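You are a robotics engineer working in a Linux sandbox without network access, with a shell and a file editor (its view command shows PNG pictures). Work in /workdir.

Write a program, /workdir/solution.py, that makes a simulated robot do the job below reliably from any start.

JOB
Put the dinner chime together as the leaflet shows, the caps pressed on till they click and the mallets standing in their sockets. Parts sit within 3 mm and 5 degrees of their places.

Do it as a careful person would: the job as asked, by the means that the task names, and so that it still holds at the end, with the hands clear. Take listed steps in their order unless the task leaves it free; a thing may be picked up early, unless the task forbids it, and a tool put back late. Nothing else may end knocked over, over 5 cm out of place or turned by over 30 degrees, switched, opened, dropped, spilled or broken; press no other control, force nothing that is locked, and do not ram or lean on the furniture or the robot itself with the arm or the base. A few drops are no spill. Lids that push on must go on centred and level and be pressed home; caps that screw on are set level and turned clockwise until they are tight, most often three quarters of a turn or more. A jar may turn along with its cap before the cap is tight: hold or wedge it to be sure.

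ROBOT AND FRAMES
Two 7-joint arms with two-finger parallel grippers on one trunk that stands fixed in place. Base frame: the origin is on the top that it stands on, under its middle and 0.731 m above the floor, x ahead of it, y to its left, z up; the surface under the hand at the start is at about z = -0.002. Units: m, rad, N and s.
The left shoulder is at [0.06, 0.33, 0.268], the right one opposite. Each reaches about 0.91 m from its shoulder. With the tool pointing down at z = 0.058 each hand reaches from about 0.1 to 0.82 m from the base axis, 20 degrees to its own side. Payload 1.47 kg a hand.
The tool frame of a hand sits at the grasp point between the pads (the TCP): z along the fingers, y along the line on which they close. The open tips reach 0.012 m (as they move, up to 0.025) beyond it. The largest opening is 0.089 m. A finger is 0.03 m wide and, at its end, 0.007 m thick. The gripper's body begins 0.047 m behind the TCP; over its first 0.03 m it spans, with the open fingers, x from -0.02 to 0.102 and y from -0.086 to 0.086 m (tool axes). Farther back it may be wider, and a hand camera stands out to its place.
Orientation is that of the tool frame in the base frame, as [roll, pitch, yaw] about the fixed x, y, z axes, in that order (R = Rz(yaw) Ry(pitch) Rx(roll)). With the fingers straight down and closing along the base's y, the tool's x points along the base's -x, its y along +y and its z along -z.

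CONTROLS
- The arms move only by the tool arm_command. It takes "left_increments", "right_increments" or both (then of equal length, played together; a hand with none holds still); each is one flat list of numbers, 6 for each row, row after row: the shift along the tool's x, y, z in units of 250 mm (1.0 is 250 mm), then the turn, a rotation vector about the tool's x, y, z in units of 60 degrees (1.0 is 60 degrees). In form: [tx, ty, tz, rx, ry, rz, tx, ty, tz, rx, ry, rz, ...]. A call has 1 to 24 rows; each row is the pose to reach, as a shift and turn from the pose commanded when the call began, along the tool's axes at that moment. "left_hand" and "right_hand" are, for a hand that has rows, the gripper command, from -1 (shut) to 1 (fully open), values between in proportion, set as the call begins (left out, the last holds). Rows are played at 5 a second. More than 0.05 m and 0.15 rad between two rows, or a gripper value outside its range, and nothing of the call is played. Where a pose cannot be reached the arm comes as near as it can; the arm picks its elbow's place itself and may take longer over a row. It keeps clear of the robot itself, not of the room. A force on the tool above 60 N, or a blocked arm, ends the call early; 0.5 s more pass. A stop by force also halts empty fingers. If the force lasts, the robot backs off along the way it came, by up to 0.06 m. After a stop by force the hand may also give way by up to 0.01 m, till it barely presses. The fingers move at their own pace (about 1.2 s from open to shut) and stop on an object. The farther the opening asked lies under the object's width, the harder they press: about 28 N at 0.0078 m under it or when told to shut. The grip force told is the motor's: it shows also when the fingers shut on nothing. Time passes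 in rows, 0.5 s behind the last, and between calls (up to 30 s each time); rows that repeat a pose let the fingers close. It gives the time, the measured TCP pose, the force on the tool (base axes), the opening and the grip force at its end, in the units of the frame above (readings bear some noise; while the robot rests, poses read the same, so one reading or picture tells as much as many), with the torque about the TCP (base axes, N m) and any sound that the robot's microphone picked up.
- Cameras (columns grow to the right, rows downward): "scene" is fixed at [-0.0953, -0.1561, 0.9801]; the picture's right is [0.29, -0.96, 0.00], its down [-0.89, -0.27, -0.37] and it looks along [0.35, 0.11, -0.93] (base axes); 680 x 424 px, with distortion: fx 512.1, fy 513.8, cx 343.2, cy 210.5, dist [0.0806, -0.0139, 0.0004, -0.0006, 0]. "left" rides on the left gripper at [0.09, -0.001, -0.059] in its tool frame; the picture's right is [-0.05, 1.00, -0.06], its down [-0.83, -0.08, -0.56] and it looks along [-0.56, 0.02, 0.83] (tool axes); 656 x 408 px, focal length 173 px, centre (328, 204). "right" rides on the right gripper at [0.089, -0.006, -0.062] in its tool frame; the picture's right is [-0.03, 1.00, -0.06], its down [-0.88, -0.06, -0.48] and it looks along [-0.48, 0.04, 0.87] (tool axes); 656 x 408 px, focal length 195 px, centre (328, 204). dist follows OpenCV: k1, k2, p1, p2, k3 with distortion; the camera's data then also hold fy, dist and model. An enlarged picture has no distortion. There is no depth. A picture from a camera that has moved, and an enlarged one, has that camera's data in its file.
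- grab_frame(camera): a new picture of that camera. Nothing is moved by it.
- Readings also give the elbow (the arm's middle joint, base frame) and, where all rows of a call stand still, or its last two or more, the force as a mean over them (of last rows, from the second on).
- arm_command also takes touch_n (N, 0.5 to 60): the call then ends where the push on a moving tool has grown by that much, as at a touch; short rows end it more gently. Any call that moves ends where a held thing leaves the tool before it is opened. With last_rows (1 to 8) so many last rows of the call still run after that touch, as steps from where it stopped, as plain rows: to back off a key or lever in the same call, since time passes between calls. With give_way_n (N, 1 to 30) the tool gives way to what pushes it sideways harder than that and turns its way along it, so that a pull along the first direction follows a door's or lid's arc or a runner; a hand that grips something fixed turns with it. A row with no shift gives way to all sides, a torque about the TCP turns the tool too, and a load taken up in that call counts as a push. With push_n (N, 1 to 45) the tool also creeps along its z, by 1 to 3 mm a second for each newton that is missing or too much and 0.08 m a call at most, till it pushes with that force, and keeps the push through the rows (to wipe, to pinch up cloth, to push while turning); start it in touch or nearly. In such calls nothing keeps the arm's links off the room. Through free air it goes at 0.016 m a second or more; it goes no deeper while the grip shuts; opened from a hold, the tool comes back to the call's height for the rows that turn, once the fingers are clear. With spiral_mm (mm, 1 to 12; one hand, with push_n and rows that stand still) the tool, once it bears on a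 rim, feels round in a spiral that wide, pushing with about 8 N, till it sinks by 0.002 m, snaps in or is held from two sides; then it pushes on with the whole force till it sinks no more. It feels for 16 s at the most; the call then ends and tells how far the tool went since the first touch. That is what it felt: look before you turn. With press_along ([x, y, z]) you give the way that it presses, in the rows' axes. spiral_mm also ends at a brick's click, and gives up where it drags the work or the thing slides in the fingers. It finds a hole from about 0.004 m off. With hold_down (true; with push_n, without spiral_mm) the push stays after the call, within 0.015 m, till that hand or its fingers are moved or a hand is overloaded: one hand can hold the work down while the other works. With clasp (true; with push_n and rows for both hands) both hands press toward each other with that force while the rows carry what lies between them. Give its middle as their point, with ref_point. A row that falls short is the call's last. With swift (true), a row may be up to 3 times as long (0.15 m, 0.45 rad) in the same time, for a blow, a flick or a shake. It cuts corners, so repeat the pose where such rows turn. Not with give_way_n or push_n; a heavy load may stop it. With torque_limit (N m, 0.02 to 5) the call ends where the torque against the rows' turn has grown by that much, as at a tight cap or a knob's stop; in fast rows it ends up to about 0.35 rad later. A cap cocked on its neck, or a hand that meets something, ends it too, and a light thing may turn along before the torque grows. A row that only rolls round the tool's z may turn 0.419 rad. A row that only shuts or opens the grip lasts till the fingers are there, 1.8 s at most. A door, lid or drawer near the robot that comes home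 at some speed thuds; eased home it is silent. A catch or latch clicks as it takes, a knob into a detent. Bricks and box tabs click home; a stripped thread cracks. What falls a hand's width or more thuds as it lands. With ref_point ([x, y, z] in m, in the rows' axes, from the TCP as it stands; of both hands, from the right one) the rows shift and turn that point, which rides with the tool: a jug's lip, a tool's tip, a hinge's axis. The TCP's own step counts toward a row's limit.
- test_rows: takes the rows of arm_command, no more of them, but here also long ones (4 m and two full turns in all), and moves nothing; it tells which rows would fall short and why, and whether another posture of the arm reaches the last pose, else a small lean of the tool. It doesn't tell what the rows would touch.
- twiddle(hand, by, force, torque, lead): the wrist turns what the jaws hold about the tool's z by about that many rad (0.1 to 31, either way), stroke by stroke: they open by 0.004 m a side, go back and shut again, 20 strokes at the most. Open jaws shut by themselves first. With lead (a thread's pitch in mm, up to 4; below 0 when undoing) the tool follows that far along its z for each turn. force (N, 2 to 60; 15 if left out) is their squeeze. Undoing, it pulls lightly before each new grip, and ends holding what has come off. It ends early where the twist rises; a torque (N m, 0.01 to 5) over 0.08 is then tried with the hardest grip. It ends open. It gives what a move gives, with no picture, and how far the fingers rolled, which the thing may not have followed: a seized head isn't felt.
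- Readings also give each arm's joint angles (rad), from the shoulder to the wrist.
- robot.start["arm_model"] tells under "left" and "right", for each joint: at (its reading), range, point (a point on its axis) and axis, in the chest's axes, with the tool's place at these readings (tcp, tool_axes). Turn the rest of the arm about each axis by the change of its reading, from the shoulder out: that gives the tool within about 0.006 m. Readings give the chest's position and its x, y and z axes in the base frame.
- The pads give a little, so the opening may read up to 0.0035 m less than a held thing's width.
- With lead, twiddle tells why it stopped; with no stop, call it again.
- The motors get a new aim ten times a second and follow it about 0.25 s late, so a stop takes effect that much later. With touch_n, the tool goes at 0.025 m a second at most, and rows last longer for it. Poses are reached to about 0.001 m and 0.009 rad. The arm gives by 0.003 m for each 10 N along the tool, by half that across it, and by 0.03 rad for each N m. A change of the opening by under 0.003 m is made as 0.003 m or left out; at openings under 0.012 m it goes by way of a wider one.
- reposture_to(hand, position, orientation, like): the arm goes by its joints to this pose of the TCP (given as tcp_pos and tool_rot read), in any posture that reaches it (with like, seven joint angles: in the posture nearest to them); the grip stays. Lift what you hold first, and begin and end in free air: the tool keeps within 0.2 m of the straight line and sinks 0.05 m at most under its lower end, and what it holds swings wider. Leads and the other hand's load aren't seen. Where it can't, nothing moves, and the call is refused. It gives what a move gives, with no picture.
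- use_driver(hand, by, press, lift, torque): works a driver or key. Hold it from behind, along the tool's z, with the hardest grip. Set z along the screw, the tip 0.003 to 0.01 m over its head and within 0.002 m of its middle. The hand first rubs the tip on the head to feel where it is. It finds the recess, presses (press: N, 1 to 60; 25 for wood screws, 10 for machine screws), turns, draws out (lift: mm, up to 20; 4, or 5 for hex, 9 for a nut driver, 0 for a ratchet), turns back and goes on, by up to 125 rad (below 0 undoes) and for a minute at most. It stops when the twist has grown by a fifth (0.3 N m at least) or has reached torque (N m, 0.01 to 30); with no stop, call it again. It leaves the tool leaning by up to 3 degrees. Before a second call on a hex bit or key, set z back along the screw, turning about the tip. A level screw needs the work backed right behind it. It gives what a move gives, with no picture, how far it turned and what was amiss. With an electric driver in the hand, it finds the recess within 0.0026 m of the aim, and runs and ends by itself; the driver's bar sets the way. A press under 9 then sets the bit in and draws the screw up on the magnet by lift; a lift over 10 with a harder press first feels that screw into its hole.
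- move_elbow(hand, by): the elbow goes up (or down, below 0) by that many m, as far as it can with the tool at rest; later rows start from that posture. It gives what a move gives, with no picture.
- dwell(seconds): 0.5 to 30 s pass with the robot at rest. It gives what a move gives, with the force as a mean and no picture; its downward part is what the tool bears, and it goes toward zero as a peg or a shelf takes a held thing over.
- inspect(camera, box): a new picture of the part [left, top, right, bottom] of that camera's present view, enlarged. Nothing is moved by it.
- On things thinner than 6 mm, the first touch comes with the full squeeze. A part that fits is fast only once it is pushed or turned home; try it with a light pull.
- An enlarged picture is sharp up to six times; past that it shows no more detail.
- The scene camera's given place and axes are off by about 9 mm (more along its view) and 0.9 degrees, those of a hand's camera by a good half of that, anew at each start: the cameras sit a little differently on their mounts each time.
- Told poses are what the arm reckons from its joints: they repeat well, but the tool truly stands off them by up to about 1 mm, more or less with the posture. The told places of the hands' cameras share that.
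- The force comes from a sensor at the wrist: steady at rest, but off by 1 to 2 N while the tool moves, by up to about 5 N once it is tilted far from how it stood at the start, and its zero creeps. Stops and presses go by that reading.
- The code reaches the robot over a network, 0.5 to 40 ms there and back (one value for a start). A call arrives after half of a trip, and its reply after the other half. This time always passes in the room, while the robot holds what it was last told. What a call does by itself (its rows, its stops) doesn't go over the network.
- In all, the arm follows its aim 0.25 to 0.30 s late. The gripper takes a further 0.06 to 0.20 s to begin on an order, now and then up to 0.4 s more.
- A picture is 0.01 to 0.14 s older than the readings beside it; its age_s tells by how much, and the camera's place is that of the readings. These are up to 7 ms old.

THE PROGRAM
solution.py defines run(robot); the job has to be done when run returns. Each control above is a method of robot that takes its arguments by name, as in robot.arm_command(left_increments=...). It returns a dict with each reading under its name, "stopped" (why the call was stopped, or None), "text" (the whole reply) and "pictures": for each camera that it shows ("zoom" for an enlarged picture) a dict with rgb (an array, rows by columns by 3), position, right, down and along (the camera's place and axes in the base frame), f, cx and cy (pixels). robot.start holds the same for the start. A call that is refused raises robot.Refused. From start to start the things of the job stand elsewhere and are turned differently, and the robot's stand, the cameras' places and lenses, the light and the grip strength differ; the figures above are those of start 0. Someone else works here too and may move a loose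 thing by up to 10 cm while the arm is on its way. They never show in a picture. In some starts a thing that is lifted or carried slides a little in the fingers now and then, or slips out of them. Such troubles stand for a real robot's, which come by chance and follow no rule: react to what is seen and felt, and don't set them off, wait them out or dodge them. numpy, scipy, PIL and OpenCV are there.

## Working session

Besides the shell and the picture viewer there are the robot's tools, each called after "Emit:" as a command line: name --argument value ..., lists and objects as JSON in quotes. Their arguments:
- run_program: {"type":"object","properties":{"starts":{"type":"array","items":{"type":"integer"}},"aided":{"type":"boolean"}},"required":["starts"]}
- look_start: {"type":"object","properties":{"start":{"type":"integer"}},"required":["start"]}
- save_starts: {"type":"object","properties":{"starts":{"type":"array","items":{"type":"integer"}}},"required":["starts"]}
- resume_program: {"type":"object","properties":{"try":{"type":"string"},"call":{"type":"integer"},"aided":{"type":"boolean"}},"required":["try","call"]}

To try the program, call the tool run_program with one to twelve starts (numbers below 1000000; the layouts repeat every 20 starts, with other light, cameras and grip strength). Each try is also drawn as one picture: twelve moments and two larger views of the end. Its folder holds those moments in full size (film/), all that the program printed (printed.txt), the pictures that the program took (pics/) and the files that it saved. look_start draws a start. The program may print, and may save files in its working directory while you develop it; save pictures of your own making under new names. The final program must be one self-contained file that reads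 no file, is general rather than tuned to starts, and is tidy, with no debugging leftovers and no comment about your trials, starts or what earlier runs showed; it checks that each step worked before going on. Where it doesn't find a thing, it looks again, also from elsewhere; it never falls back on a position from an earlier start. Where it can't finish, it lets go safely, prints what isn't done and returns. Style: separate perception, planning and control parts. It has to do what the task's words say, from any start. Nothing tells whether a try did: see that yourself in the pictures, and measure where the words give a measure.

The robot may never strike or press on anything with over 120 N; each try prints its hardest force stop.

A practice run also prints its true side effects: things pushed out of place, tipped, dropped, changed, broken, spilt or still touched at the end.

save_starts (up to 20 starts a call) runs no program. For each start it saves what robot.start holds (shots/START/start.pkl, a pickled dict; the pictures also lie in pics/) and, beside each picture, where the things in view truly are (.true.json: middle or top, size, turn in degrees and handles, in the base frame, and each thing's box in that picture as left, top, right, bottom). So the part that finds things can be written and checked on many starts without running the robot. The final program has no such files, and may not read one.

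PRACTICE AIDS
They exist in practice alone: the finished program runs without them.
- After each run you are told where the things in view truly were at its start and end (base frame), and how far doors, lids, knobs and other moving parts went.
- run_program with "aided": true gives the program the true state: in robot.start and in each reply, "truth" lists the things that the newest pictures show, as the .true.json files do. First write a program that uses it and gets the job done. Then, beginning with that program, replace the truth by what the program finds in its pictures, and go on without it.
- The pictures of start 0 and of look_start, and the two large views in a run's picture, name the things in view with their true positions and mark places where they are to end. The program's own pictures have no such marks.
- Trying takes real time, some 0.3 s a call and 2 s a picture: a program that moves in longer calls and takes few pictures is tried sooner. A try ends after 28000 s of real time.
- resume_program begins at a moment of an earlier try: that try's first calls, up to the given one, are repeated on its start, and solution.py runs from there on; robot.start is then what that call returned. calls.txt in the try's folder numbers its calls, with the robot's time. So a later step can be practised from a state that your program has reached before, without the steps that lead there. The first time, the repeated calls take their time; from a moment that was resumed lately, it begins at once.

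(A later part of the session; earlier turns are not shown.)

```bash
cd /workdir/dev && sed -n 420,700p src/40_control.py
```

```text
        for seats, arm in ((BAR_SEATS, left), (CAP_SEATS, right), (MALLET_SEATS, right)):
            for _ in range(3):
                for seat in seats:
                    self.persist(f'fitting {seat.name}', 8, self.fit_part, seat)
                    if seat in CAP_SEATS and seat not in self.clicked:
                        self.persist(f'pressing {seat.name}', 3, self.press, arm, seat)
                self.persist('checking the chime', 3, self.scout.audit, arm)
                if all(seat in self.bench.filled for seat in seats):
                    break

    def persist(self, what, goes, step, *arguments):
        """Has so many goes at a step, and frees the hands after each that fails."""
        for _ in range(goes):
            try:
                return step(*arguments)
            except self.troubles as trouble:
                print(f'While {what}: {trouble}.')
                self.free_hands()
        raise Setback(f'{what} has failed {goes} times')

    def free_hands(self):
        """Puts what a hand still holds back where it was taken, or else down where it is."""
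        for arm in self.arms:
            for _ in range(2):
                with suppress(*self.troubles):
                    if arm.load:
                        self.scout.call(arm)
                        self.put_down(arm, *returning_poses(arm.load, self.taken_from, self.bench.room()))
            with suppress(*self.troubles):
                if arm.load:
                    self.set_down(arm, arm.aim.p[2])

    def fit_part(self, seat):
        """Finds a part, gets it free and the right way up, and puts it into its seat."""
        arm = self.arms[0]
        for _ in range(16):
            if seat in self.bench.filled:
                return
            try:
                if not any(arm.load for arm in self.arms):
                    part = self.scout.locate(seat.kind)
                    arm = self.scout.arm_at(part.mark)
                    if not self.pick(arm, part, seatings(seat, self.bench.box) * int(right_way_up(part))):
                        self.nudge(arm, part)
                    continue
                arm = self.scout.call(next(arm for arm in self.arms if arm.load))
                if right_way_up(self.taken_from):
                    self.insert(arm, seat)
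                else:
                    self.tip_over(arm)
            except (Slip, Cramp) as trouble:
                print(f'While fitting {seat.name}: {trouble}.')
                if isinstance(trouble, Slip):
                    self.scout.look_round(arm.tool.p, seat.kind)
        raise Setback('it does not get into its seat')

    def pick(self, arm, part, goals):
        """Takes a part with a grip that also serves to put it down in one of the poses `goals`.

        False, with nothing moved, if the fingers have no room for that.
        """
        room, options = self.bench.room(taking=part), grips(part)
        tight = tightness(options, room, self.tried)
        if tight.min() > (160, 70, 10, -1)[self.misses]:
            self.misses = 0
            return False
        costs = grip_costs(options, tight, part, goals, room, arm.linkage, arm.joints)
        index, way = arm.choose([[grip.tool.shifted(UP * 0.04), grip.tool] for grip in options], costs, room)
        grip = options[index]
        arm.open_to(grip.opening)
        self.tried, self.misses = self.tried + [grip.tool], self.misses + 1
        self.come_down(arm, way)
        if not still_there(part, arm.look(part.skin[::20], 0.015), self.bench.parts):
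            raise Setback('it is no longer where it was seen')
        self.close_on(arm, part, grip)
        self.tried, self.nudged, self.misses, self.taken_from = [], [], 0, part
        self.bench.loose.remove(part)
        arm.play([arm.aim.shifted(UP * rise * MM) for rise in (4, 12, 25)])
        arm.check_load()
        return True

    def close_on(self, arm, part, grip):
        """Feels its way straight into a grip and shuts the fingers; backs out if that fails."""
        start = arm.aim
        arm.feel(grip.tool.p - start.p, 4)
        if (grip.tool.p - arm.tool.p) @ unit(grip.tool.p - start.p) < 2 * MM:
            arm.open_to(0)
            if arm.holds(part):
                arm.load = settled_in_grip(part, grip.point, arm.tool)
                arm.pinch = arm.tool.inner(grip.point) * (1, 0, 1)
                return
            arm.open_to(grip.opening)
        arm.move(start)
        raise Setback('the fingers did not get round it')

    def nudge(self, arm, part):
        """Shifts a part with the shut fingers, to where they have room to grip it."""
        room = self.bench.room(taking=part)
        options, costs = nudges(part, self.bench.box, room, self.nudged)
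        if not options:
            raise Setback('it is hemmed in')
        costs = costs + arm.linkage.strain([nudge.tool for nudge in options], arm.joints)
        ways = [[nudge.tool.shifted(UP * 0.025), nudge.tool, nudge.tool.shifted(nudge.shift)] for nudge in options]
        arm.open_to(0)
        index, way = arm.choose(ways, costs, self.bench.room())
        nudge = options[index]
        self.nudged.append(nudge)
        self.come_down(arm, way)
        touched = arm.feel(-UP * (0.03 if nudge.pressing else 0.025), 3)
        if touched:
            arm.play([arm.aim.shifted(UP * (-2 if nudge.pressing else 2) * MM)])
        start = arm.aim
        arm.feel(nudge.shift, 7 if nudge.pressing else 3)
        self.bench.loose[self.bench.loose.index(part)] = replace(part.shifted(arm.aim.p - start.p), match=2.0)
        arm.play([arm.aim.shifted(UP * 0.025)])

    def come_down(self, arm, way):
        """Follows a route, and feels its way down the end of it, where unseen things might stand."""
        goal = way[-1]
        safe = min(way[-2].p[2], self.bench.table + 0.13)
        if safe < goal.p[2] + 5 * MM:
            arm.move(*way)
            return
        above = goal.shifted(UP * (safe - goal.p[2]))
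        arm.move(*way[:-1], above)
        if arm.feel(goal.p - arm.aim.p, 5, 4 * MM):
            arm.move(above)
            raise Setback('the hand met something on its way down')

    def carry_over(self, arm, seat):
        """Carries the load to a little above its seat."""
        box, room = self.bench.box, self.bench.room()
        poses = [tool_for(arm.load, goal) for goal in seatings(seat, box)]
        costs = room.crowding(poses, release_opening(arm.load)) + arm.linkage.strain(poses, arm.joints)
        height = seat.entry * MM * box.tall + 0.014
        ways = [[pose.shifted(UP * height), pose, *retreat(pose, arm.load)] for pose in poses]
        costs = costs + arm.linkage.strain([way[-1] for way in ways], arm.joints) / 2
        self.come_down(arm, arm.choose(ways, costs, room)[1])

    def measure_load(self, arm, view):
        """Tells anew from this view how the load sits in the fingers, and gives it in the base frame."""
        held = held_part(arm.tool.carrying(arm.load), view, arm.tool.outer(arm.pinch))
        if held.match < 0.35:
            raise Setback('it is not to be made out in the fingers')
        arm.load = arm.tool.seeing(held)
        return held

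    def line_up(self, arm, seat):
        """Looks at the load and the box till the one hangs over its seat on the other.

        Gives the tool pose in which the load would be home.
        """
        for _ in range(5):
            held, box = arm.tool.carrying(arm.load), self.bench.box
            entry = seat.entry * MM * box.tall
            close = arm.look(np.vstack([held.skin[::20], box.at(seat.place)]), 0.012)
            held = self.measure_load(arm, close)
            if not self.scout.track_box([arm.look(box.skin[::50], 0.01)], [close], [held]):
                self.scout.view_box(arm)
                self.carry_over(arm, seat)
                continue
            home = tool_for(arm.load, nearest_seating(seat, self.bench.box, held))
            above = home.shifted(UP * (entry + 0.014))
            if distance(above.outer(arm.load.skin[::20]), held.skin[::20]).max() < 3 * MM:
                return home
            arm.move(above)
        raise Setback('it does not line up with its seat')

    def insert(self, arm, seat):
        """Lowers the load into its seat. Where it lands on the pin or rim instead, it tries just beside."""
        self.carry_over(arm, seat)
        arm.clicked = False
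        for along, across in ((0, 0), (0, 0), (1.5, 0), (-1.5, 0), (0, 1.5), (0, -1.5), (3, 0), (-3, 0)):
            home = self.line_up(arm, seat)
            above, entry = arm.aim, seat.entry * MM * self.bench.box.tall
            sideways = unit(home.R[:, 1] * (1, 1, 0))
            home = home.shifted((across * sideways + along * np.cross(UP, sideways)) * MM)
            arm.move(home.shifted(UP * (entry + 4 * MM)))
            for force in (5, 8):
                met = arm.feel(UP * (home.p[2] - (seat.slack + 2) * MM - arm.aim.p[2]), force)
                arm.check_load()
                if met and abs(arm.tool.p[2] - home.p[2]) < seat.slack * MM:
                    self.bench.filled.append(seat)
                    self.clicked = [other for other in self.clicked if other is not seat] + [seat] * arm.clicked
                    self.let_go(arm, release_opening(arm.load))
                    return
            if met and seat in MALLET_SEATS:
                eye, pinched = arm.tool.outer([arm.camera.mount.p, arm.pinch])
                rim = self.bench.box.at(seat.place)[2] + entry
                arm.load = arm.tool.seeing(landed(arm.tool.carrying(arm.load), eye, pinched, rim))
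            arm.move(above)
        self.free_hands()
        self.scout.view_box(arm)
        raise Setback('it does not go down')

    def let_go(self, arm, opening):
        part, arm.load = arm.load, None
        arm.open_to(opening)
        arm.move(*retreat(arm.aim, part))

    def set_down(self, arm, drop):
        """Lowers the load till it touches, and leaves it there as a loose part."""
        arm.feel(-UP * drop, 4)
        self.bench.loose.append(arm.tool.carrying(replace(arm.load, match=2.0)))
        self.let_go(arm, arm.load.girth + 0.008)

    def put_down(self, arm, poses, costs):
        """Leaves the load as a loose part, in the best of these tool poses."""
        room = self.bench.room()
        costs = costs + room.crowding(poses, release_opening(arm.load)) + arm.linkage.strain(poses, arm.joints)
        self.come_down(arm, arm.choose([[pose.shifted(UP * 0.025), pose] for pose in poses], costs, room)[1])
        self.set_down(arm, 0.04)

    def tip_over(self, arm):
        """Puts the load down on a clear spot, turned toward the right way up."""
        self.put_down(arm, *tipped_poses(arm.load, self.taken_from, self.bench.room(), arm.linkage.shoulder))

    def press(self, arm, seat):
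        """Presses a cap with the shut fingers, harder and harder till it clicks."""
        self.scout.call(arm)
        room, cap = self.bench.room(), seat.part(self.bench.box)
        top = cap.at((0, 0, CAP[-1][0])) + UP * (finger_reach(0) + 2 * MM)
        poses = [Pose(top, pointing(heading * DEG)) for heading in range(0, 360, 15)]
        costs = room.crowding(poses, 0) + arm.linkage.strain(poses, arm.joints)
        _, way = arm.choose([[pose.shifted(UP * 0.014), pose] for pose in poses], costs, room)
        arm.move(*way)
        arm.open_to(0)
        if not self.scout.track_box([arm.look(self.bench.box.skin[::50], 0.01)]):
            self.scout.view_box(arm)
            raise Setback('the box is no longer where it was seen')
        arm.move(way[-1].shifted(seat.part(self.bench.box).p - cap.p))
        above, unloaded, arm.clicked = arm.aim, arm.force, False
        if arm.feel(-UP * 0.02, 4):
            touching = arm.aim
            for _ in range(16):
                push = arm.force - unloaded
                if arm.clicked or push[2] > 50:
                    break
                if not arm.play([arm.aim.shifted(push * (0.2, 0.2, 0) * MM - UP * 2 * MM)]):
                    break
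            arm.play(between(arm.aim, touching, 5 * MM, 1))
        arm.move(above)
        if not arm.clicked:
            self.scout.audit(arm)
            raise Setback('it did not click')
        self.clicked.append(seat)


def run(robot):
    job = Assembly(robot)
    try:
        job.work()
    except job.troubles as trouble:
        print(f'Stopping: {trouble}.')
    try:
        job.free_hands()
        job.scout.call(None)
    except job.troubles as trouble:
        print(f'While clearing the hands away: {trouble}.')
    undone = job.undone()
    print('Not done: ' + '; '.join(undone) + '.' if undone else 'The chime is put together.')
```

```bash
cd /workdir/dev && cat src/00_head.py
```

```text
"""Puts the dinner chime together: four tone bars, four caps and two mallets.

The file has four parts: the shapes of the kit and the hand, perception (pictures
to poses), planning (poses to tool paths) and control (moves, checks, retries).
Units are m, rad and N; places are in the base frame unless said otherwise.
"""
from contextlib import suppress
from copy import copy
from dataclasses import dataclass, replace
from functools import cache, partial
from itertools import permutations, product

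import cv2
import numpy as np
from scipy.ndimage import gaussian_filter1d
from scipy.sparse.csgraph import connected_components
from scipy.spatial import cKDTree
from scipy.spatial.transform import Rotation

MM = 0.001
DEG = np.pi / 180
EX, EY, UP = np.eye(3)
NO_POINTS = np.zeros((0, 3))


# =============================================================================
# Shapes
# =============================================================================

def unit(v):
    return v / np.maximum(np.linalg.norm(v, axis=-1, keepdims=True), 1e-12)


def turn(vector):
    """The rotation matrix of a rotation vector."""
    return Rotation.from_rotvec(vector).as_matrix()


def turn_of(matrix):
    """The rotation vector of a rotation matrix."""
    return Rotation.from_matrix(matrix).as_rotvec()


def swing(a, b):
    """The least rotation that takes the unit vector a to b."""
    axis = np.cross(a, b)
    if np.linalg.norm(axis) < 1e-9:
        axis = np.cross(a, EX if abs(a[0]) < 0.9 else EY)
    return turn(unit(axis) * np.arccos(np.clip(a @ b, -1, 1)))


def bearing(v):
    """The angle of a vector about the vertical."""
    return np.arctan2(v[..., 1], v[..., 0])


def wrapped(angle):
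    return (angle + np.pi) % (2 * np.pi) - np.pi


def distance(a, b):
    return np.linalg.norm(a - b, axis=-1)


def lattice(low, high, step):
    """Points all over the faces of a block."""
    lines = [np.linspace(a, b, int(np.ceil((b - a) / step)) + 1) for a, b in zip(low, high)]
    points = np.stack(np.meshgrid(*lines), axis=-1).reshape(-1, 3)
    return points[((points == low) | (points == high)).any(1)]


def compass(n):
    """n level unit vectors, evenly spread."""
    angles = np.arange(n) * 2 * np.pi / n
    return np.column_stack([np.cos(angles), np.sin(angles), np.zeros(n)])


@dataclass(frozen=True, eq=False)
class Pose:
    p: np.ndarray
    R: np.ndarray

    def outer(self, points):
        """Points of this frame, told in the frame that it stands in."""
        return self.p + np.asarray(points) @ self.R.T

    def inner(self, points):
        return (np.asarray(points) - self.p) @ self.R

    def carrying(self, other):
        """A pose or part of this frame, told in the frame that it stands in."""
        return replace(other, p=self.outer(other.p), R=self.R @ other.R)

    def seeing(self, other):
        return replace(other, p=self.inner(other.p), R=self.R.T @ other.R)

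    def shifted(self, by):
        return replace(self, p=self.p + by)


@dataclass(frozen=True, eq=False)
class Part(Pose):
    """A part of the kit. Its drawing is stretched by `wide` in x and y, by `tall` in z.

    `match` tells how well the pictures bear its pose out. A bar that has fallen may stand `on_edge`, its y up.
    """
    kind: str = ''
    wide: float = 1.0
    tall: float = 1.0
    match: float = 0.0
    on_edge: bool = False

    @property
    def stretch(self):
        return np.array([self.wide, self.wide, self.tall]) * MM

    def at(self, drawing_points):
        """Where points of the part's drawing are."""
        return self.outer(np.asarray(drawing_points) * self.stretch)

    @property
    def mark(self):
        """The point by which the part is spotted: a bar's spot, a cap's middle, a mallet's head."""
        return self.at((0, 0, HEAD_Z if self.kind == 'mallet' else 0))

    @property
    def girth(self):
        """Its width where the fingers take it."""
        if self.on_edge:
            return BAR_THICK * self.tall * MM
        return {'cap': 2 * CAP[0][1], 'mallet': 2 * SHAFT[-1][1]}.get(self.kind, BAR_WIDTH) * self.wide * MM

    @property
    def skin(self):
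        return self.at(drawing_skin(self.kind))


# The drawings are in mm. Box: origin in the middle of its top, y toward the tall pins.
BOX_HALF = (118, 85)
BOX_HEIGHT = 44
FELT_TOP, SHORT_PIN_TOP, TALL_PIN_TOP = 6, 15, 25
SOCKETS, SOCKET_DEPTH = ((100, 60, 2), (100, -20, 2)), 32
# Bars, in the leaflet's order: origin in the middle of the spot that faces up, x along them.
# Their holes fit only the pair of pins that stands at their slot's x.
BAR_LENGTH = {'red': 190, 'yellow': 168, 'green': 150, 'blue': 134}
SLOT_X = {'red': -90, 'yellow': -38, 'green': 14, 'blue': 66}
HOLE_X = {colour: 0.276 * length for colour, length in BAR_LENGTH.items()}
BAR_WIDTH, BAR_THICK = 30, 8
BAR_HALF = {colour: (length / 2, BAR_WIDTH / 2) for colour, length in BAR_LENGTH.items()}
# Turned parts, as (z, radius). Cap: origin in its middle, open toward -z.
# Mallet: origin at the end of its shaft.
CAP = ((-7.5, 8), (5, 8), (7.5, 6))
SHAFT = ((0, 2.8), (1.5, 4), (136, 4))
HEAD = ((136, 5.8), (140, 11.8), (152, 12), (157, 10.5), (160, 5.7))
HEAD_Z = 148
PIN_END = ((TALL_PIN_TOP - 9, 2.5), (TALL_PIN_TOP - 2, 2.5), (TALL_PIN_TOP, 1.3))
LEAFLET_WIDTH = 440


@dataclass(frozen=True)
class Seat:
    """Where a part's origin ends in the box's drawing, how far above that it first meets the box,
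    and within what height of it the part has surely gone in."""
    name: str
    kind: str
    place: tuple
    entry: float
    slack: float

    def part(self, box, spin=0.0):
        return Part(box.at(self.place), box.R @ turn(UP * (np.pi / 2 + spin)), self.kind, box.wide, box.tall)


BAR_SEATS = [Seat(f'the {colour} bar', colour, (x, 0, FELT_TOP + BAR_THICK), TALL_PIN_TOP - FELT_TOP, 4.5)
             for colour, x in SLOT_X.items()]
CAP_SEATS = [Seat(f'the cap of the {colour} bar', 'cap', (x, HOLE_X[colour], 23.6), 9, 3.6)
             for colour, x in SLOT_X.items()]
MALLET_SEATS = [Seat(f'the {which} mallet', 'mallet', (x, y, z - SOCKET_DEPTH), SOCKET_DEPTH, 10)
                for which, (x, y, z) in zip(('first', 'second'), SOCKETS)]
SEATS = BAR_SEATS + CAP_SEATS + MALLET_SEATS


@cache
def drawing_skin(kind):
    """Points close together all over a part's drawing; of the box, over what faces up."""
    def block(low, high):
        return lattice(low, high, 1.2)

    def turned(profile):
        z, radius = np.transpose([(profile[0][0], 0), *profile, (profile[-1][0], 0)])
        way = np.append(0, np.cumsum(np.hypot(np.diff(z), np.diff(radius))))
        return np.concatenate([compass(48) * np.interp(s, way, radius) + UP * np.interp(s, way, z)
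                               for s in np.arange(0, way[-1], 1.2)])

    if kind == 'box':
        x, y = np.add(BOX_HALF, 4)
        pins = [turned(((FELT_TOP, 10), (FELT_TOP, 2.5), (top, 2.5))) + (SLOT_X[colour], sign * HOLE_X[colour], 0)
                for colour, (sign, top) in product(SLOT_X, ((-1, SHORT_PIN_TOP), (1, TALL_PIN_TOP)))]
        return np.concatenate([block((-x, -y, 0), (x, y, 0))] + pins)
    if kind in BAR_LENGTH:
        x, y = BAR_HALF[kind]
        return block((-x, -y, -BAR_THICK), (x, y, 0))
    return turned(CAP if kind == 'cap' else SHAFT + HEAD)


MAX_OPENING = 0.089
PAD_HALF = 0.015
# Behind the fingers, in the tool frame: the camera, its stalk, the motor and the wrist.
WRIST_BLOCKS = np.array([((0.075, -0.026, -0.095), (0.120, 0.022, -0.050)),
                         ((0.020, -0.015, -0.150), (0.115, 0.015, -0.090)),
                         ((-0.038, -0.053, -0.150), (0.038, 0.053, -0.080)),
                         ((-0.050, -0.050, -0.290), (0.050, 0.050, -0.150))])


def finger_reach(width):
    """How far the finger tips stand beyond the TCP at this opening."""
    return np.sqrt(0.055 ** 2 - (width / 2 - 0.009) ** 2) - 0.030


def hand_blocks(width):
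    """The hand as blocks (low corner, high corner) in the tool frame, finger ends first."""
    tip, gap = finger_reach(width), width / 2
    finger = [((-0.015, gap, tip - 0.038), (0.015, gap + 0.007, tip)),
              ((-0.007, gap + 0.005, tip - 0.052), (0.007, gap + 0.014, tip - 0.007)),
              ((-0.015, gap, -0.047), (0.015, gap + 0.018, tip - 0.038)),
              ((-0.015, gap, -0.062), (0.015, gap + 0.046, tip - 0.056))]
    blocks = []
    for low, high in finger:
        blocks += [(low, high), ((low[0], -high[1], low[2]), (high[0], -low[1], high[2]))]
    return np.array(blocks + [((-0.021, -0.053, -0.080), (0.021, 0.053, -0.047))])
```

```bash
cd /workdir/dev && cat src/30_planning.py
```

```text
# =============================================================================
# Planning: what is known of the bench, and the room that it leaves
# =============================================================================

def hand_skin(width):
    """Points all over the hand, in the tool frame: those of the finger ends, and the others."""
    blocks = hand_blocks(width)
    return (np.concatenate([lattice(*block, 4 * MM) for block in blocks[:4]]),
            np.concatenate([lattice(*block, 10 * MM) for block in blocks[4:]]
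                           + [lattice(*block, 16 * MM) for block in WRIST_BLOCKS]))


class Relief:
    """A map of heights, made of points on the things that stand on a floor."""
    CORNER, EXTENT = np.array([-0.3, -0.9]), np.array([1.3, 1.8])

    def __init__(self, points, floor, step):
        self.step = step
        self.heights = np.full(np.ceil(self.EXTENT / step).astype(int), floor, np.float32)
        np.maximum.at(self.heights.ravel(), self.cells(points), points[:, 2])
        self.grown = {}

    def cells(self, points):
        index = ((points[..., :2] - self.CORNER) / self.step).astype(int)
        return np.ravel_multi_index(np.moveaxis(index, -1, 0), self.heights.shape, mode='clip')

    def depths(self, pose, skin, margins):
        """How deep a skin in this pose dips into the relief, widened by each of the margins."""
        points = pose.outer(skin)
        cells = self.cells(points)
        for margin in set(margins) - set(self.grown):
            size = 2 * round(margin / self.step) + 1
            disc = cv2.getStructuringElement(cv2.MORPH_ELLIPSE, (size, size))
            self.grown[margin] = cv2.dilate(self.heights, disc).ravel()
        return np.array([(self.grown[margin][cells] - points[:, 2]).max() for margin in margins])


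class Room:
    """The room for the hand among the things that are known well, those known roughly and the robot's posts."""

    def __init__(self, things, rough, posts, floor):
        self.fine = Relief(things, floor, 1.5 * MM)
        self.coarse = Relief(things, floor, 4 * MM)
        self.rough = Relief(rough, -1, 5 * MM)
        self.posts = Relief(posts, -1, 5 * MM)

    def crowding(self, poses, width):
        """For each tool pose, a cost that grows as the hand comes nearer to things."""
        fingers, rest = hand_skin(width)
        whole = np.concatenate([fingers[::4], rest])
        # For a relief and a skin: margins beside and above it in mm, and the costs of not keeping them.
        rules = [(self.fine, fingers, (0, 0, 1.5, 3, 6), (-4, 0, 0.2, 0.4, 0.9), (30, 100, 8, 3, 1)),
                 (self.coarse, rest, (0, 4, 8, 16, 28), (-15, 3, 6, 11, 20), (150, 100, 8, 3, 1)),
                 (self.rough, whole, (0, 0, 0, 10, 20, 35), (-25, -10, 0, 10, 20, 35), (130, 20, 30, 8, 4, 2)),
                 (self.posts, whole, (0, 15, 30), (0, 0, 0), (20, 4, 1))]
        costs = np.zeros(len(poses))
        for relief, skin, beside, above, weights in rules:
            depths = np.array([relief.depths(pose, skin, np.multiply(beside, MM)) for pose in poses])
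            costs += np.clip((depths / MM + above) / 1.5, 0, 1) @ weights
        return costs

    def lift(self, poses, skin):
        """How much higher than through these poses a skin has to pass to be well clear of all."""
        return max(0, *(relief.depths(pose, skin, [margin])[0] + above for pose, (relief, margin, above)
                        in product(poses, ((self.coarse, 0.016, 0.012), (self.rough, 0.025, 0.03)))))


class Bench:
    """All that has been seen on the work top, and what has been put in its seat."""

    def __init__(self, feet):
        self.box = None
        self.loose = []
        self.filled = []
        self.woodwork = self.clutter = NO_POINTS
        disc = np.concatenate([compass(96) * radius for radius in np.arange(0, 0.056, 4 * MM)])
        self.posts = np.concatenate([disc + (x, y, 0.3) for x, y in feet])

    @property
    def table(self):
        return self.box.at((0, 0, -BOX_HEIGHT))[2]

    @property
    def covered(self):
        return [seat.kind for seat in self.filled if seat in BAR_SEATS]

    @property
    def seated(self):
        return [seat.part(self.box) for seat in self.filled]

    @property
    def parts(self):
        return [self.box, *self.seated, *self.loose]

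    def may_be_loose(self, part):
        """Whether what looks like a part is neither in a seat already nor on the robot itself."""
        return (distance(self.posts[:, :2], part.mark[:2]).min() > 0.04
                and all(other.kind != part.kind or distance(part.mark, other.mark) > 0.01 for other in self.seated))

    def room(self, taking=None):
        """The room for a hand that is to take this loose part, or none."""
        if self.box is None:
            return Room(NO_POINTS, NO_POINTS, self.posts, 0)
        things = np.concatenate([self.woodwork] + [part.skin for part in self.parts if part is not taking])
        floor = self.table
        if taking and taking.kind not in BAR_LENGTH:
            floor = taking.skin[:, 2].min()
        return Room(things, self.clutter, self.posts, floor)


# =============================================================================
# Planning: the arm's joints and the ways between poses
# =============================================================================

def pointing(heading, tilt=0.0):
    """Tool axes: fingers down and camera facing `heading`, then tilted so that the camera rises."""
    return turn(UP * heading) @ np.diag([-1.0, 1.0, -1.0]) @ turn(EY * tilt)


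class Linkage:
    """An arm's chain of joints, to foresee how it would stand at a tool pose."""

    def __init__(self, model, chest):
        self.at = np.array(model['at'])
        self.points, self.axes = chest.outer(model['point']), unit(np.array(model['axis']) @ chest.R.T)
        self.tool = chest.carrying(Pose(np.array(model['tcp']), np.transpose(model['tool_axes'])))
        self.shoulder = self.points[0]
        self.wrist_sense = -np.sign(self.axes[6] @ self.tool.R[:, 2])
        self.wall = 0.6

    def forward(self, joints):
        """The tool's places, axes and Jacobians, and the wrist's places, at rows of joint angles."""
        R, shift = np.tile(np.eye(3), (len(joints), 1, 1)), np.zeros((len(joints), 3))
        hinges = []
        for point, axis, angles in zip(self.points, self.axes, (joints - self.at).T):
            hinges.append((R @ point + shift, R @ axis))
            R = R @ turn(angles[:, None] * axis)
            shift = hinges[-1][0] - R @ point
        tcp = R @ self.tool.p + shift
        columns = [np.hstack([np.cross(axis, tcp - point), axis]) for point, axis in hinges]
        return tcp, R @ self.tool.R, np.stack(columns, axis=-1), hinges[5][0]

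    def postures(self, poses):
        """The joint angles, elbow up and a little out, at these tool poses, and by how much they miss them."""
        places, axes = np.array([pose.p for pose in poses]), np.array([pose.R for pose in poses])
        azimuth = bearing(places - 0.25 * axes[:, :, 2] - self.shoulder)
        joints = np.tile([0.85, -0.4, -0.7, 2.1, -0.25, 1.3, 0], (len(poses), 1))
        joints[:, 0] += azimuth * self.axes[0, 2]
        joints[:, 6] = (bearing(axes[:, :, 0]) - azimuth) * self.wrist_sense
        for _ in range(25):
            tcp, R, slopes, _ = self.forward(joints)
            slopes[:, :, 2] = 0
            miss = np.hstack([places - tcp, turn_of(axes @ R.transpose(0, 2, 1))])
            back = slopes.transpose(0, 2, 1)
            step = (back @ np.linalg.solve(slopes @ back + 1e-4 * np.eye(6), miss[..., None]))[..., 0]
            joints += step / np.maximum(1, abs(step).max(1, keepdims=True) / 0.3)
        joints[:, 6] = wrapped(joints[:, 6])
        return joints, np.linalg.norm(miss, axis=1)

    def strain(self, poses, present):
        """For each tool pose, a cost that grows with the way there, toward the joints' limits, as the arm
        folds up, and as the wrist leaves the space over the bench or nears the trunk or the other arm."""
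        joints, miss = self.postures(poses)
        low, high = (-2.6, -1.3, -1, 0.6, -1.4, 0.5, -2.45), (2.6, 1.3, 1, 2.9, 1.4, 2.4, 2.3)
        excess = abs(joints - np.clip(joints, low, high))
        tcp, R, _, wrist = self.forward(joints)
        wrist, flange = wrist[:, :2], (tcp - 0.28 * R[:, :, 2])[:, :2]
        beyond = np.maximum(abs(wrist), abs(flange)) - (self.wall - 0.07, 0.45)
        trespass = np.maximum(0, [*(1.5 * beyond.T), (joints[:, 3] - 3) / 2.5, 0.16 - distance(wrist, 0),
                                  0.24 - distance(wrist, self.shoulder[:2] * (1, -1)),
                                  -flange[:, 1] * np.sign(self.shoulder[1]) - 0.21])
        return (0.3 * abs(joints - present).sum(1) + 30 * (excess ** 2).sum(1)
                + ((trespass / 0.012) ** 2).sum(0) + 300 * (miss > 0.003))


def between(a, b, shift_step, turn_step):
    """Poses on the straight way from a to b, with b but without a."""
    spin = turn_of(b.R @ a.R.T)
    n = int(max(distance(a.p, b.p) / shift_step, np.linalg.norm(spin) / turn_step)) + 1
    return [Pose(a.p + (b.p - a.p) * k / n, turn(spin * k / n) @ a.R) for k in range(1, n + 1)]


def arc(linkage, start, joints, goal):
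    """Poses from start to goal, round the shoulder, on which the wrist turns within its range."""
    def polar(pose):
        offset, lean = pose.p - linkage.shoulder, swing(-UP, pose.R[:, 2])
        return np.r_[bearing(offset), np.hypot(*offset[:2]), offset[2],
                     bearing(-lean.T @ pose.R[:, 0]), turn_of(lean)]

    a, b = polar(start), polar(goal)
    wanted = (linkage.postures([goal])[0][0, 6] - joints[6]) * linkage.wrist_sense + b[0] - a[0]
    b[3] = a[3] + wanted + wrapped(b[3] - a[3] - wanted)
    change = abs(b - a)
    way = np.linalg.norm(change[:3] * (max(a[1], b[1]), 1, 1))
    n = int(max(way / 0.035, (change[3] + np.linalg.norm(change[4:])) / 0.13)) + 2
    return [Pose(linkage.shoulder + turn(UP * azimuth) @ (radius, 0, z), turn(lean) @ pointing(heading))
            for azimuth, radius, z, heading, *lean in np.linspace(a, b, n)]


def route(linkage, start, joints, goal, room, skin):
    """The way up, across and down from start to goal on which a skin clears all things.

    The poses at its corners come three times, as the arm would cut them otherwise.
    """
    top = max(start.p[2], goal.p[2])
    level = [pose.shifted(UP * (top - pose.p[2])) for pose in (start, goal)]
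    across = arc(linkage, level[0], joints, level[1])
    lift = room.lift(across, skin)
    across = [pose.shifted(UP * lift) for pose in across]
    return across[:1] * 2 + across + across[-1:] * 2 + [goal]


# =============================================================================
# Planning: where to look from, how to grip and how to put down
# =============================================================================

TIPPING_TILTS, TIPPING_ROLLS = (-8, 60), (-35, 35)


def vantage(camera, point, reach, heading, tilt, ahead=14, aside=0):
    """The tool pose from which the camera sees a point, `reach` away, so many degrees `ahead`
    and `aside` of the fingers' direction. Heading and tilt are in degrees too."""
    R = pointing(heading * DEG, tilt * DEG)
    ray = turn(-ahead * DEG * EY) @ turn(aside * DEG * EX) @ UP
    return Pose(point - R @ (ray * reach + camera.mount.p), R)


@dataclass(frozen=True, eq=False)
class Grip:
    """A tool pose that pinches a point, the fingers' opening on the way in, and a cost for being second best."""
    tool: Pose
    point: np.ndarray
    opening: float
    cost: float


def pinch(part, point, R, aside, sink, play, cost):
    """The grip that has a point `aside` of the pads' middle and their lower corners `sink` under it."""
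    corner = PAD_HALF * abs(R[2, 0]) + aside * R[2, 0]
    depth = (sink - corner) / -R[2, 2]
    tool = Pose(point - R @ (aside, 0, finger_reach(part.girth) - depth), R)
    return Grip(tool, point, part.girth + 2 * play, cost + max(0, 6 - play / MM))


def bar_grips(bar):
    """Across the bar, best near its middle."""
    end = BAR_LENGTH[bar.kind] / 2
    places = (0, *np.outer((1, -1), (14, 30, 46, end - 18, end - 2)).ravel())
    for flip, tilt, along, share, play in product((0, np.pi), (0, -12, 15), places, (1.2, 0.75, 0.5), (6, 4, 2.5)):
        yield pinch(bar, bar.at((along, 0, 0)), bar.R @ pointing(flip, tilt * DEG), 0,
                    (share * BAR_THICK + abs(tilt) / 10) * MM * bar.tall, play * MM,
                    abs(tilt) / 2 + abs(along) / 4 + 20 * (1.2 - share) ** 2)


def edge_grips(bar):
    """By the faces of a bar on edge. The fingers may lean less than it does, and then stand it up."""
    lean = turn_of(swing(UP, bar.R[:, 1]))
    places = (0, *np.outer((1, -1), (14, 28, 42)).ravel())
    for flip, share, along, sink, play in product((0, np.pi), (1, 0.6, 0.2), places, (10, 6, 3), (8, 5)):
        R = turn(share * lean) @ pointing(bearing(bar.R[:, 0]) + flip)
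        yield pinch(bar, bar.at((along, BAR_WIDTH / 2 - 6, -BAR_THICK / 2)), R, 0, sink * MM, play * MM,
                    15 * (1 - share) * np.linalg.norm(lean) + abs(along) / 4 + 10 - sink + 2 * (8 - play))


def cap_grips(cap):
    """Round a standing cap from above, with its rim left free; with the pads' corners where it stands in a gap."""
    holds = ((0, 0), (0, -8), (0, 8), (0, -12), (0, 12), (-15, 5), (-15, -11), (-28, 8), (15, -5), (15, 11), (42, -12))
    for heading, (tilt, aside), sink, play in product(np.arange(0, 360, 15), holds, (4, -0.5), (7, 3)):
        yield pinch(cap, cap.p, pointing(heading * DEG, tilt * DEG), aside * MM,
                    (sink + min(1.3, abs(tilt) / 22)) * MM * cap.tall, play * MM,
                    abs(tilt) / 8 + aside ** 2 / 20 + 2 * (4 - sink))


def tipping_grips(cap):
    """A cap that has to be tipped over, at the pads' edge that is lowest while the hand leans.

    The hand leans either as it takes the cap or as it puts it down. Taken by its end faces,
    or out of a gap with the pads' corners, a lying cap can at least be brought to a clear spot.
    """
    lying = abs(cap.R[2, 2]) < 0.7
    skews = (0, -12, 12, -90, 90, 180) if lying else range(0, 360, 15)
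    holds = {(0, -9): 0, (TIPPING_TILTS[0], -9): 2, (TIPPING_TILTS[1], -11): 0,
             (47, -11): 6, (47, -12.5): 6, (47, -14): 8, (30, -12): 25, (30, -13.5): 25}
    for skew, (tilt, aside), spare, play in product(skews, holds, (1.5, 3.5, 5), (7, 3)):
        heading = bearing(cap.R[:, 2] * (1 if tilt > 0 else -1)) + skew * DEG
        yield pinch(cap, cap.p, pointing(heading, tilt * DEG), aside * MM,
                    cap.p[2] - cap.skin[:, 2].min() - spare * MM, play * MM,
                    lying * min(abs(skew), 90) / 4 + 3 * (spare - 1.5) + holds[tilt, aside])


def mallet_grips(mallet):
    """By the shaft below the head, leaning over the head, so that a quarter turn stands it up."""
    to_head = mallet.R[:, 2]
    slope = swing(unit(to_head * (1, 1, 0)), to_head)
    leans = {40: 0, 50: 1, 32: 2, -28: 10, -15: 15}
    holds = ((9, 6), (7, 6), (7, 4), (5.5, 6), (5.5, 4))
    for tilt, roll, gap, (sink, play) in product(leans, (0, -10, 10, -20, 20), (36, 44, 52, 60, 70, 85), holds):
        R = turn(to_head * roll * DEG) @ slope @ pointing(bearing(to_head * np.sign(tilt)), tilt * DEG)
        yield pinch(mallet, mallet.mark - to_head * gap * MM, R, -8 * MM * np.sign(tilt), sink * MM,
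                    (play - abs(roll) / 10) * MM,
                    leans[tilt] + abs(roll) / 10 + ((gap - 52) / 12) ** 2 + 1.5 * (9 - sink))


def right_way_up(part):
    """Whether a part lies so that one grip can take it to its seat."""
    return part.R[2, 2] > 0.9 if part.kind == 'cap' else not part.on_edge


def grips(part):
    if part.kind == 'mallet':
        return list(mallet_grips(part))
    if part.kind == 'cap':
        return list(cap_grips(part) if right_way_up(part) else tipping_grips(part))
    return list(bar_grips(part) if right_way_up(part) else edge_grips(part))


def likeness(poses, others):
    """For each tool pose, how many of the others it is much like."""
    corners = lattice((-0.015, -0.02, -0.03), (0.015, 0.02, 0.025), 1)
    apart = [[distance(pose.outer(corners), other.outer(corners)).mean() for other in others] for pose in poses]
    return np.exp(np.reshape(apart, (len(poses), len(others))) / -0.012).sum(1)


def tightness(options, room, failed):
    """For each grip, a cost that grows as the hand comes nearer to things, and to tool poses that have failed."""
    costs = 20 * likeness([grip.tool for grip in options], failed)
    for opening in {grip.opening for grip in options}:
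        some = [k for k, grip in enumerate(options) if grip.opening == opening]
        costs[some] += room.crowding([options[k].tool for k in some], opening)
    return costs


def grip_costs(options, tight, part, goals, room, linkage, joints):
    """What each grip costs in all, with putting the part down in the best of the poses `goals`."""
    poses = [grip.tool for grip in options]
    costs = tight + [grip.cost for grip in options] + linkage.strain(poses, joints)
    if goals:
        onward = np.full(len(options), 200.0)
        for k in np.argsort(costs)[:40]:
            ends = [tool_for(poses[k].seeing(part), goal) for goal in goals]
            onward[k] = min(200, *(room.crowding(ends, release_opening(part)) + linkage.strain(ends, joints)))
        costs += onward
    return costs


@dataclass(frozen=True, eq=False)
class Nudge:
    """A stroke of the shut fingers, which either press on a part and drag it, or push it from behind."""
    tool: Pose
    shift: np.ndarray
    pressing: bool


def freeing_shifts(part, box, room):
    """Level shifts that a part has room for, the best first, each with a cost for how hard it then is to grip."""
    options = sorted((grip for grip in grips(part) if grip.opening > part.girth + 0.011), key=lambda grip: grip.cost)
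    options = options[::len(options) // 90 + 1]
    middle, skin = part.skin.mean(0), part.inner(part.skin[::7])

    def on_box(point, inset):
        return (abs(box.inner(point) / box.stretch)[:2] < np.subtract(BOX_HALF, inset)).all()

    def caught(shift):
        return max(0, *(relief.depths(part.shifted(shift), skin, [0])[0]
                        for relief in (room.fine, room.rough, room.posts)))

    lengthwise = {'cap': box.R[:, 0], 'mallet': part.R[:, 2]}.get(part.kind, part.R[:, 0])
    shifts = []
    for way in compass(12) @ turn(UP * bearing(lengthwise)).T:
        hindrance = 0
        for length in (8, 16, 25, 35, 50, 65, 80, 100):
            shift = way * length * MM
            hindrance = max(hindrance, caught(shift) - caught(0) - 1.5 * MM)
            if hindrance > 6 * MM:
                break
            falls = on_box(middle, 0) and not on_box(middle + shift, 4 if part.kind == 'cap' else 20)
            costs = room.crowding([grip.tool.shifted(shift) for grip in options], part.girth + 0.012)
            costs += [grip.cost for grip in options]
            shifts.append((shift, np.sort(costs)[:3].mean() + length / 5 + 40 * falls + 15 * hindrance / MM))
    return sorted(shifts, key=lambda option: option[1])


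def nudges(part, box, room, earlier):
    """Strokes that bring a part to where the fingers have room to grip it, and their costs.

    A bar is rather dragged; round parts are rather pushed, as they may roll out from under the fingers.
    """
    skin, middle, tips, rolls = part.skin, part.skin.mean(0), UP * finger_reach(0), part.kind not in BAR_LENGTH
    options, costs = [], []
    for (shift, cost), heading in product(freeing_shifts(part, box, room)[:12], np.arange(0, 360, 30) * DEG):
        way = unit(shift)
        R = pointing(bearing(way) + heading)
        along, across = (skin - middle) @ way, (skin - middle) @ np.cross(UP, way)
        behind = along[abs(across) < 7 * MM].min() - abs(way @ R) @ (PAD_HALF, 7 * MM, 0) - 3 * MM
        starts = [(middle + way * behind + rise * MM * UP, False) for rise in (-1.5, 2.5)[:1 + rolls]
                  if abs(np.sin(2 * heading)) < 0.1]
        for offset in (0, R[:, 0], -R[:, 0]) if rolls else (0, way):
            place = middle + 8 * MM * offset
            top = skin[distance(skin[:, :2], place[:2]) < 0.012, 2].max()
            starts.append((np.append(place[:2], top), True))
        for place, pressing in starts:
            nudge = Nudge(Pose(place + tips, R), shift + 3 * MM * way * (not pressing), pressing)
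            path = [nudge.tool.shifted(share * nudge.shift) for share in np.linspace(0, 1, 5)]
            second_best = pressing * distance(shift, 0) / MM if rolls else 5 * (not pressing)
            options.append(nudge)
            repeats = sum(other.pressing == pressing and unit(other.shift) @ way > 0.7 for other in earlier)
            costs.append(cost + room.crowding(path, 0).max() + second_best + 15 * repeats)
    return options, costs + 15 * likeness(*([nudge.tool for nudge in some] for some in (options, earlier)))


def tipped_poses(load, part, room, shoulder):
    """Tool poses that set a load down tipped over, on clear spots near where it lay, with their costs."""
    floor = room.coarse.heights.min()
    spots = level_grid((0.12, -0.42), (0.5, 0.43), floor + 2 * MM, 0.02).reshape(-1, 3)
    spots = spots[distance(spots, part.p) < 0.24]
    aloof = 15 * distance(spots, part.p) + 200 * np.maximum(0, 0.23 - distance(spots[:, :2], shoulder[:2]))
    leans = np.outer(TIPPING_TILTS, EY) if part.kind == 'cap' else np.outer(TIPPING_ROLLS, EX)
    poses, costs = [], []
    for heading, lean in product(range(0, 360, 20), leans):
        R = pointing(heading * DEG) @ turn(lean * DEG)
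        skin = load.skin[::37] @ R.T
        foot = np.append(skin[:, :2].mean(0), skin[:, 2].min())
        for spot, cost in zip(spots, aloof):
            depths = np.max([relief.depths(Pose(spot, np.eye(3)), (skin - foot) * (1, 1, 0), (0.012, 0.02, 0.028))
                             for relief in (room.coarse, room.rough, room.posts)], axis=0)
            poses.append(Pose(spot + 2 * MM * UP - foot, R))
            costs.append(cost + (depths > 0) @ (100, 5, 2) + 100 * (depths[0] > 0.016)
                         + 60 * (1 - (R @ load.R)[2, 2]) * (part.kind == 'cap'))
    best = np.argsort(costs)[:500]
    return [poses[k] for k in best], np.array(costs)[best]


def returning_poses(load, part, room):
    """Tool poses that put a load back about as it lay, with their costs."""
    shifts = level_grid((-0.06, -0.06), (0.07, 0.07), 0, 0.03).reshape(-1, 3)
    shifts = np.concatenate([shifts, shifts + 0.012 * UP])
    skin = part.inner(part.skin[::7])
    overlaps = np.array([[relief.depths(part.shifted(shift), skin, [0])[0] for relief in (room.fine, room.rough)]
                         for shift in shifts]).max(1)
    return ([tool_for(load, part.shifted(shift)) for shift in shifts],
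            abs(shifts) @ (200, 200, 2000) + 3 * np.clip(overlaps / MM, 0, 30))


def release_opening(part):
    """An opening that frees a part, and lets a mallet's head pass."""
    return part.girth + {'cap': 0.012, 'mallet': 0.030}.get(part.kind, 0.008)


def retreat(tool, part):
    """The poses by which the hand leaves a part that it has put down."""
    return [tool.shifted(-tool.R[:, 2] * way) for way in (0.012, 0.07 if part.kind == 'mallet' else 0.03)]


def tool_for(load, goal):
    """The tool pose that brings a load, given in the tool frame, to the pose `goal`."""
    return goal.carrying(load.seeing(Pose(np.zeros(3), np.eye(3))))


def seatings(seat, box):
    """The poses that a part may have in its seat."""
    return [seat.part(box, spin * DEG) for spin in range(0, 360, 180 if seat in BAR_SEATS else 20)]


def nearest_seating(seat, box, part):
    """The pose in its seat to which a part comes by the least turn."""
    level = swing(part.R[:, 2], box.R[:, 2]) @ part.R
    spin = bearing(seat.part(box).R.T @ level[:, 0])
    return seat.part(box, np.round(spin / np.pi) * np.pi if seat in BAR_SEATS else spin)


def settled_in_grip(part, point, tool):
    """A part in the tool frame, after the pads have centred it at this point and squared it."""
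    load, point = tool.seeing(part), tool.inner(point)
    if part.kind in BAR_LENGTH:
        across = load.R[:, 2 if part.on_edge else 1]
        square = swing(across, EY * np.sign(across[1]))
    else:
        square = swing(load.R[:, 2], unit(load.R[:, 2] * (1, 0, 1)))
    return Pose(point * (1, 0, 1), square).carrying(load.shifted(-point))
```

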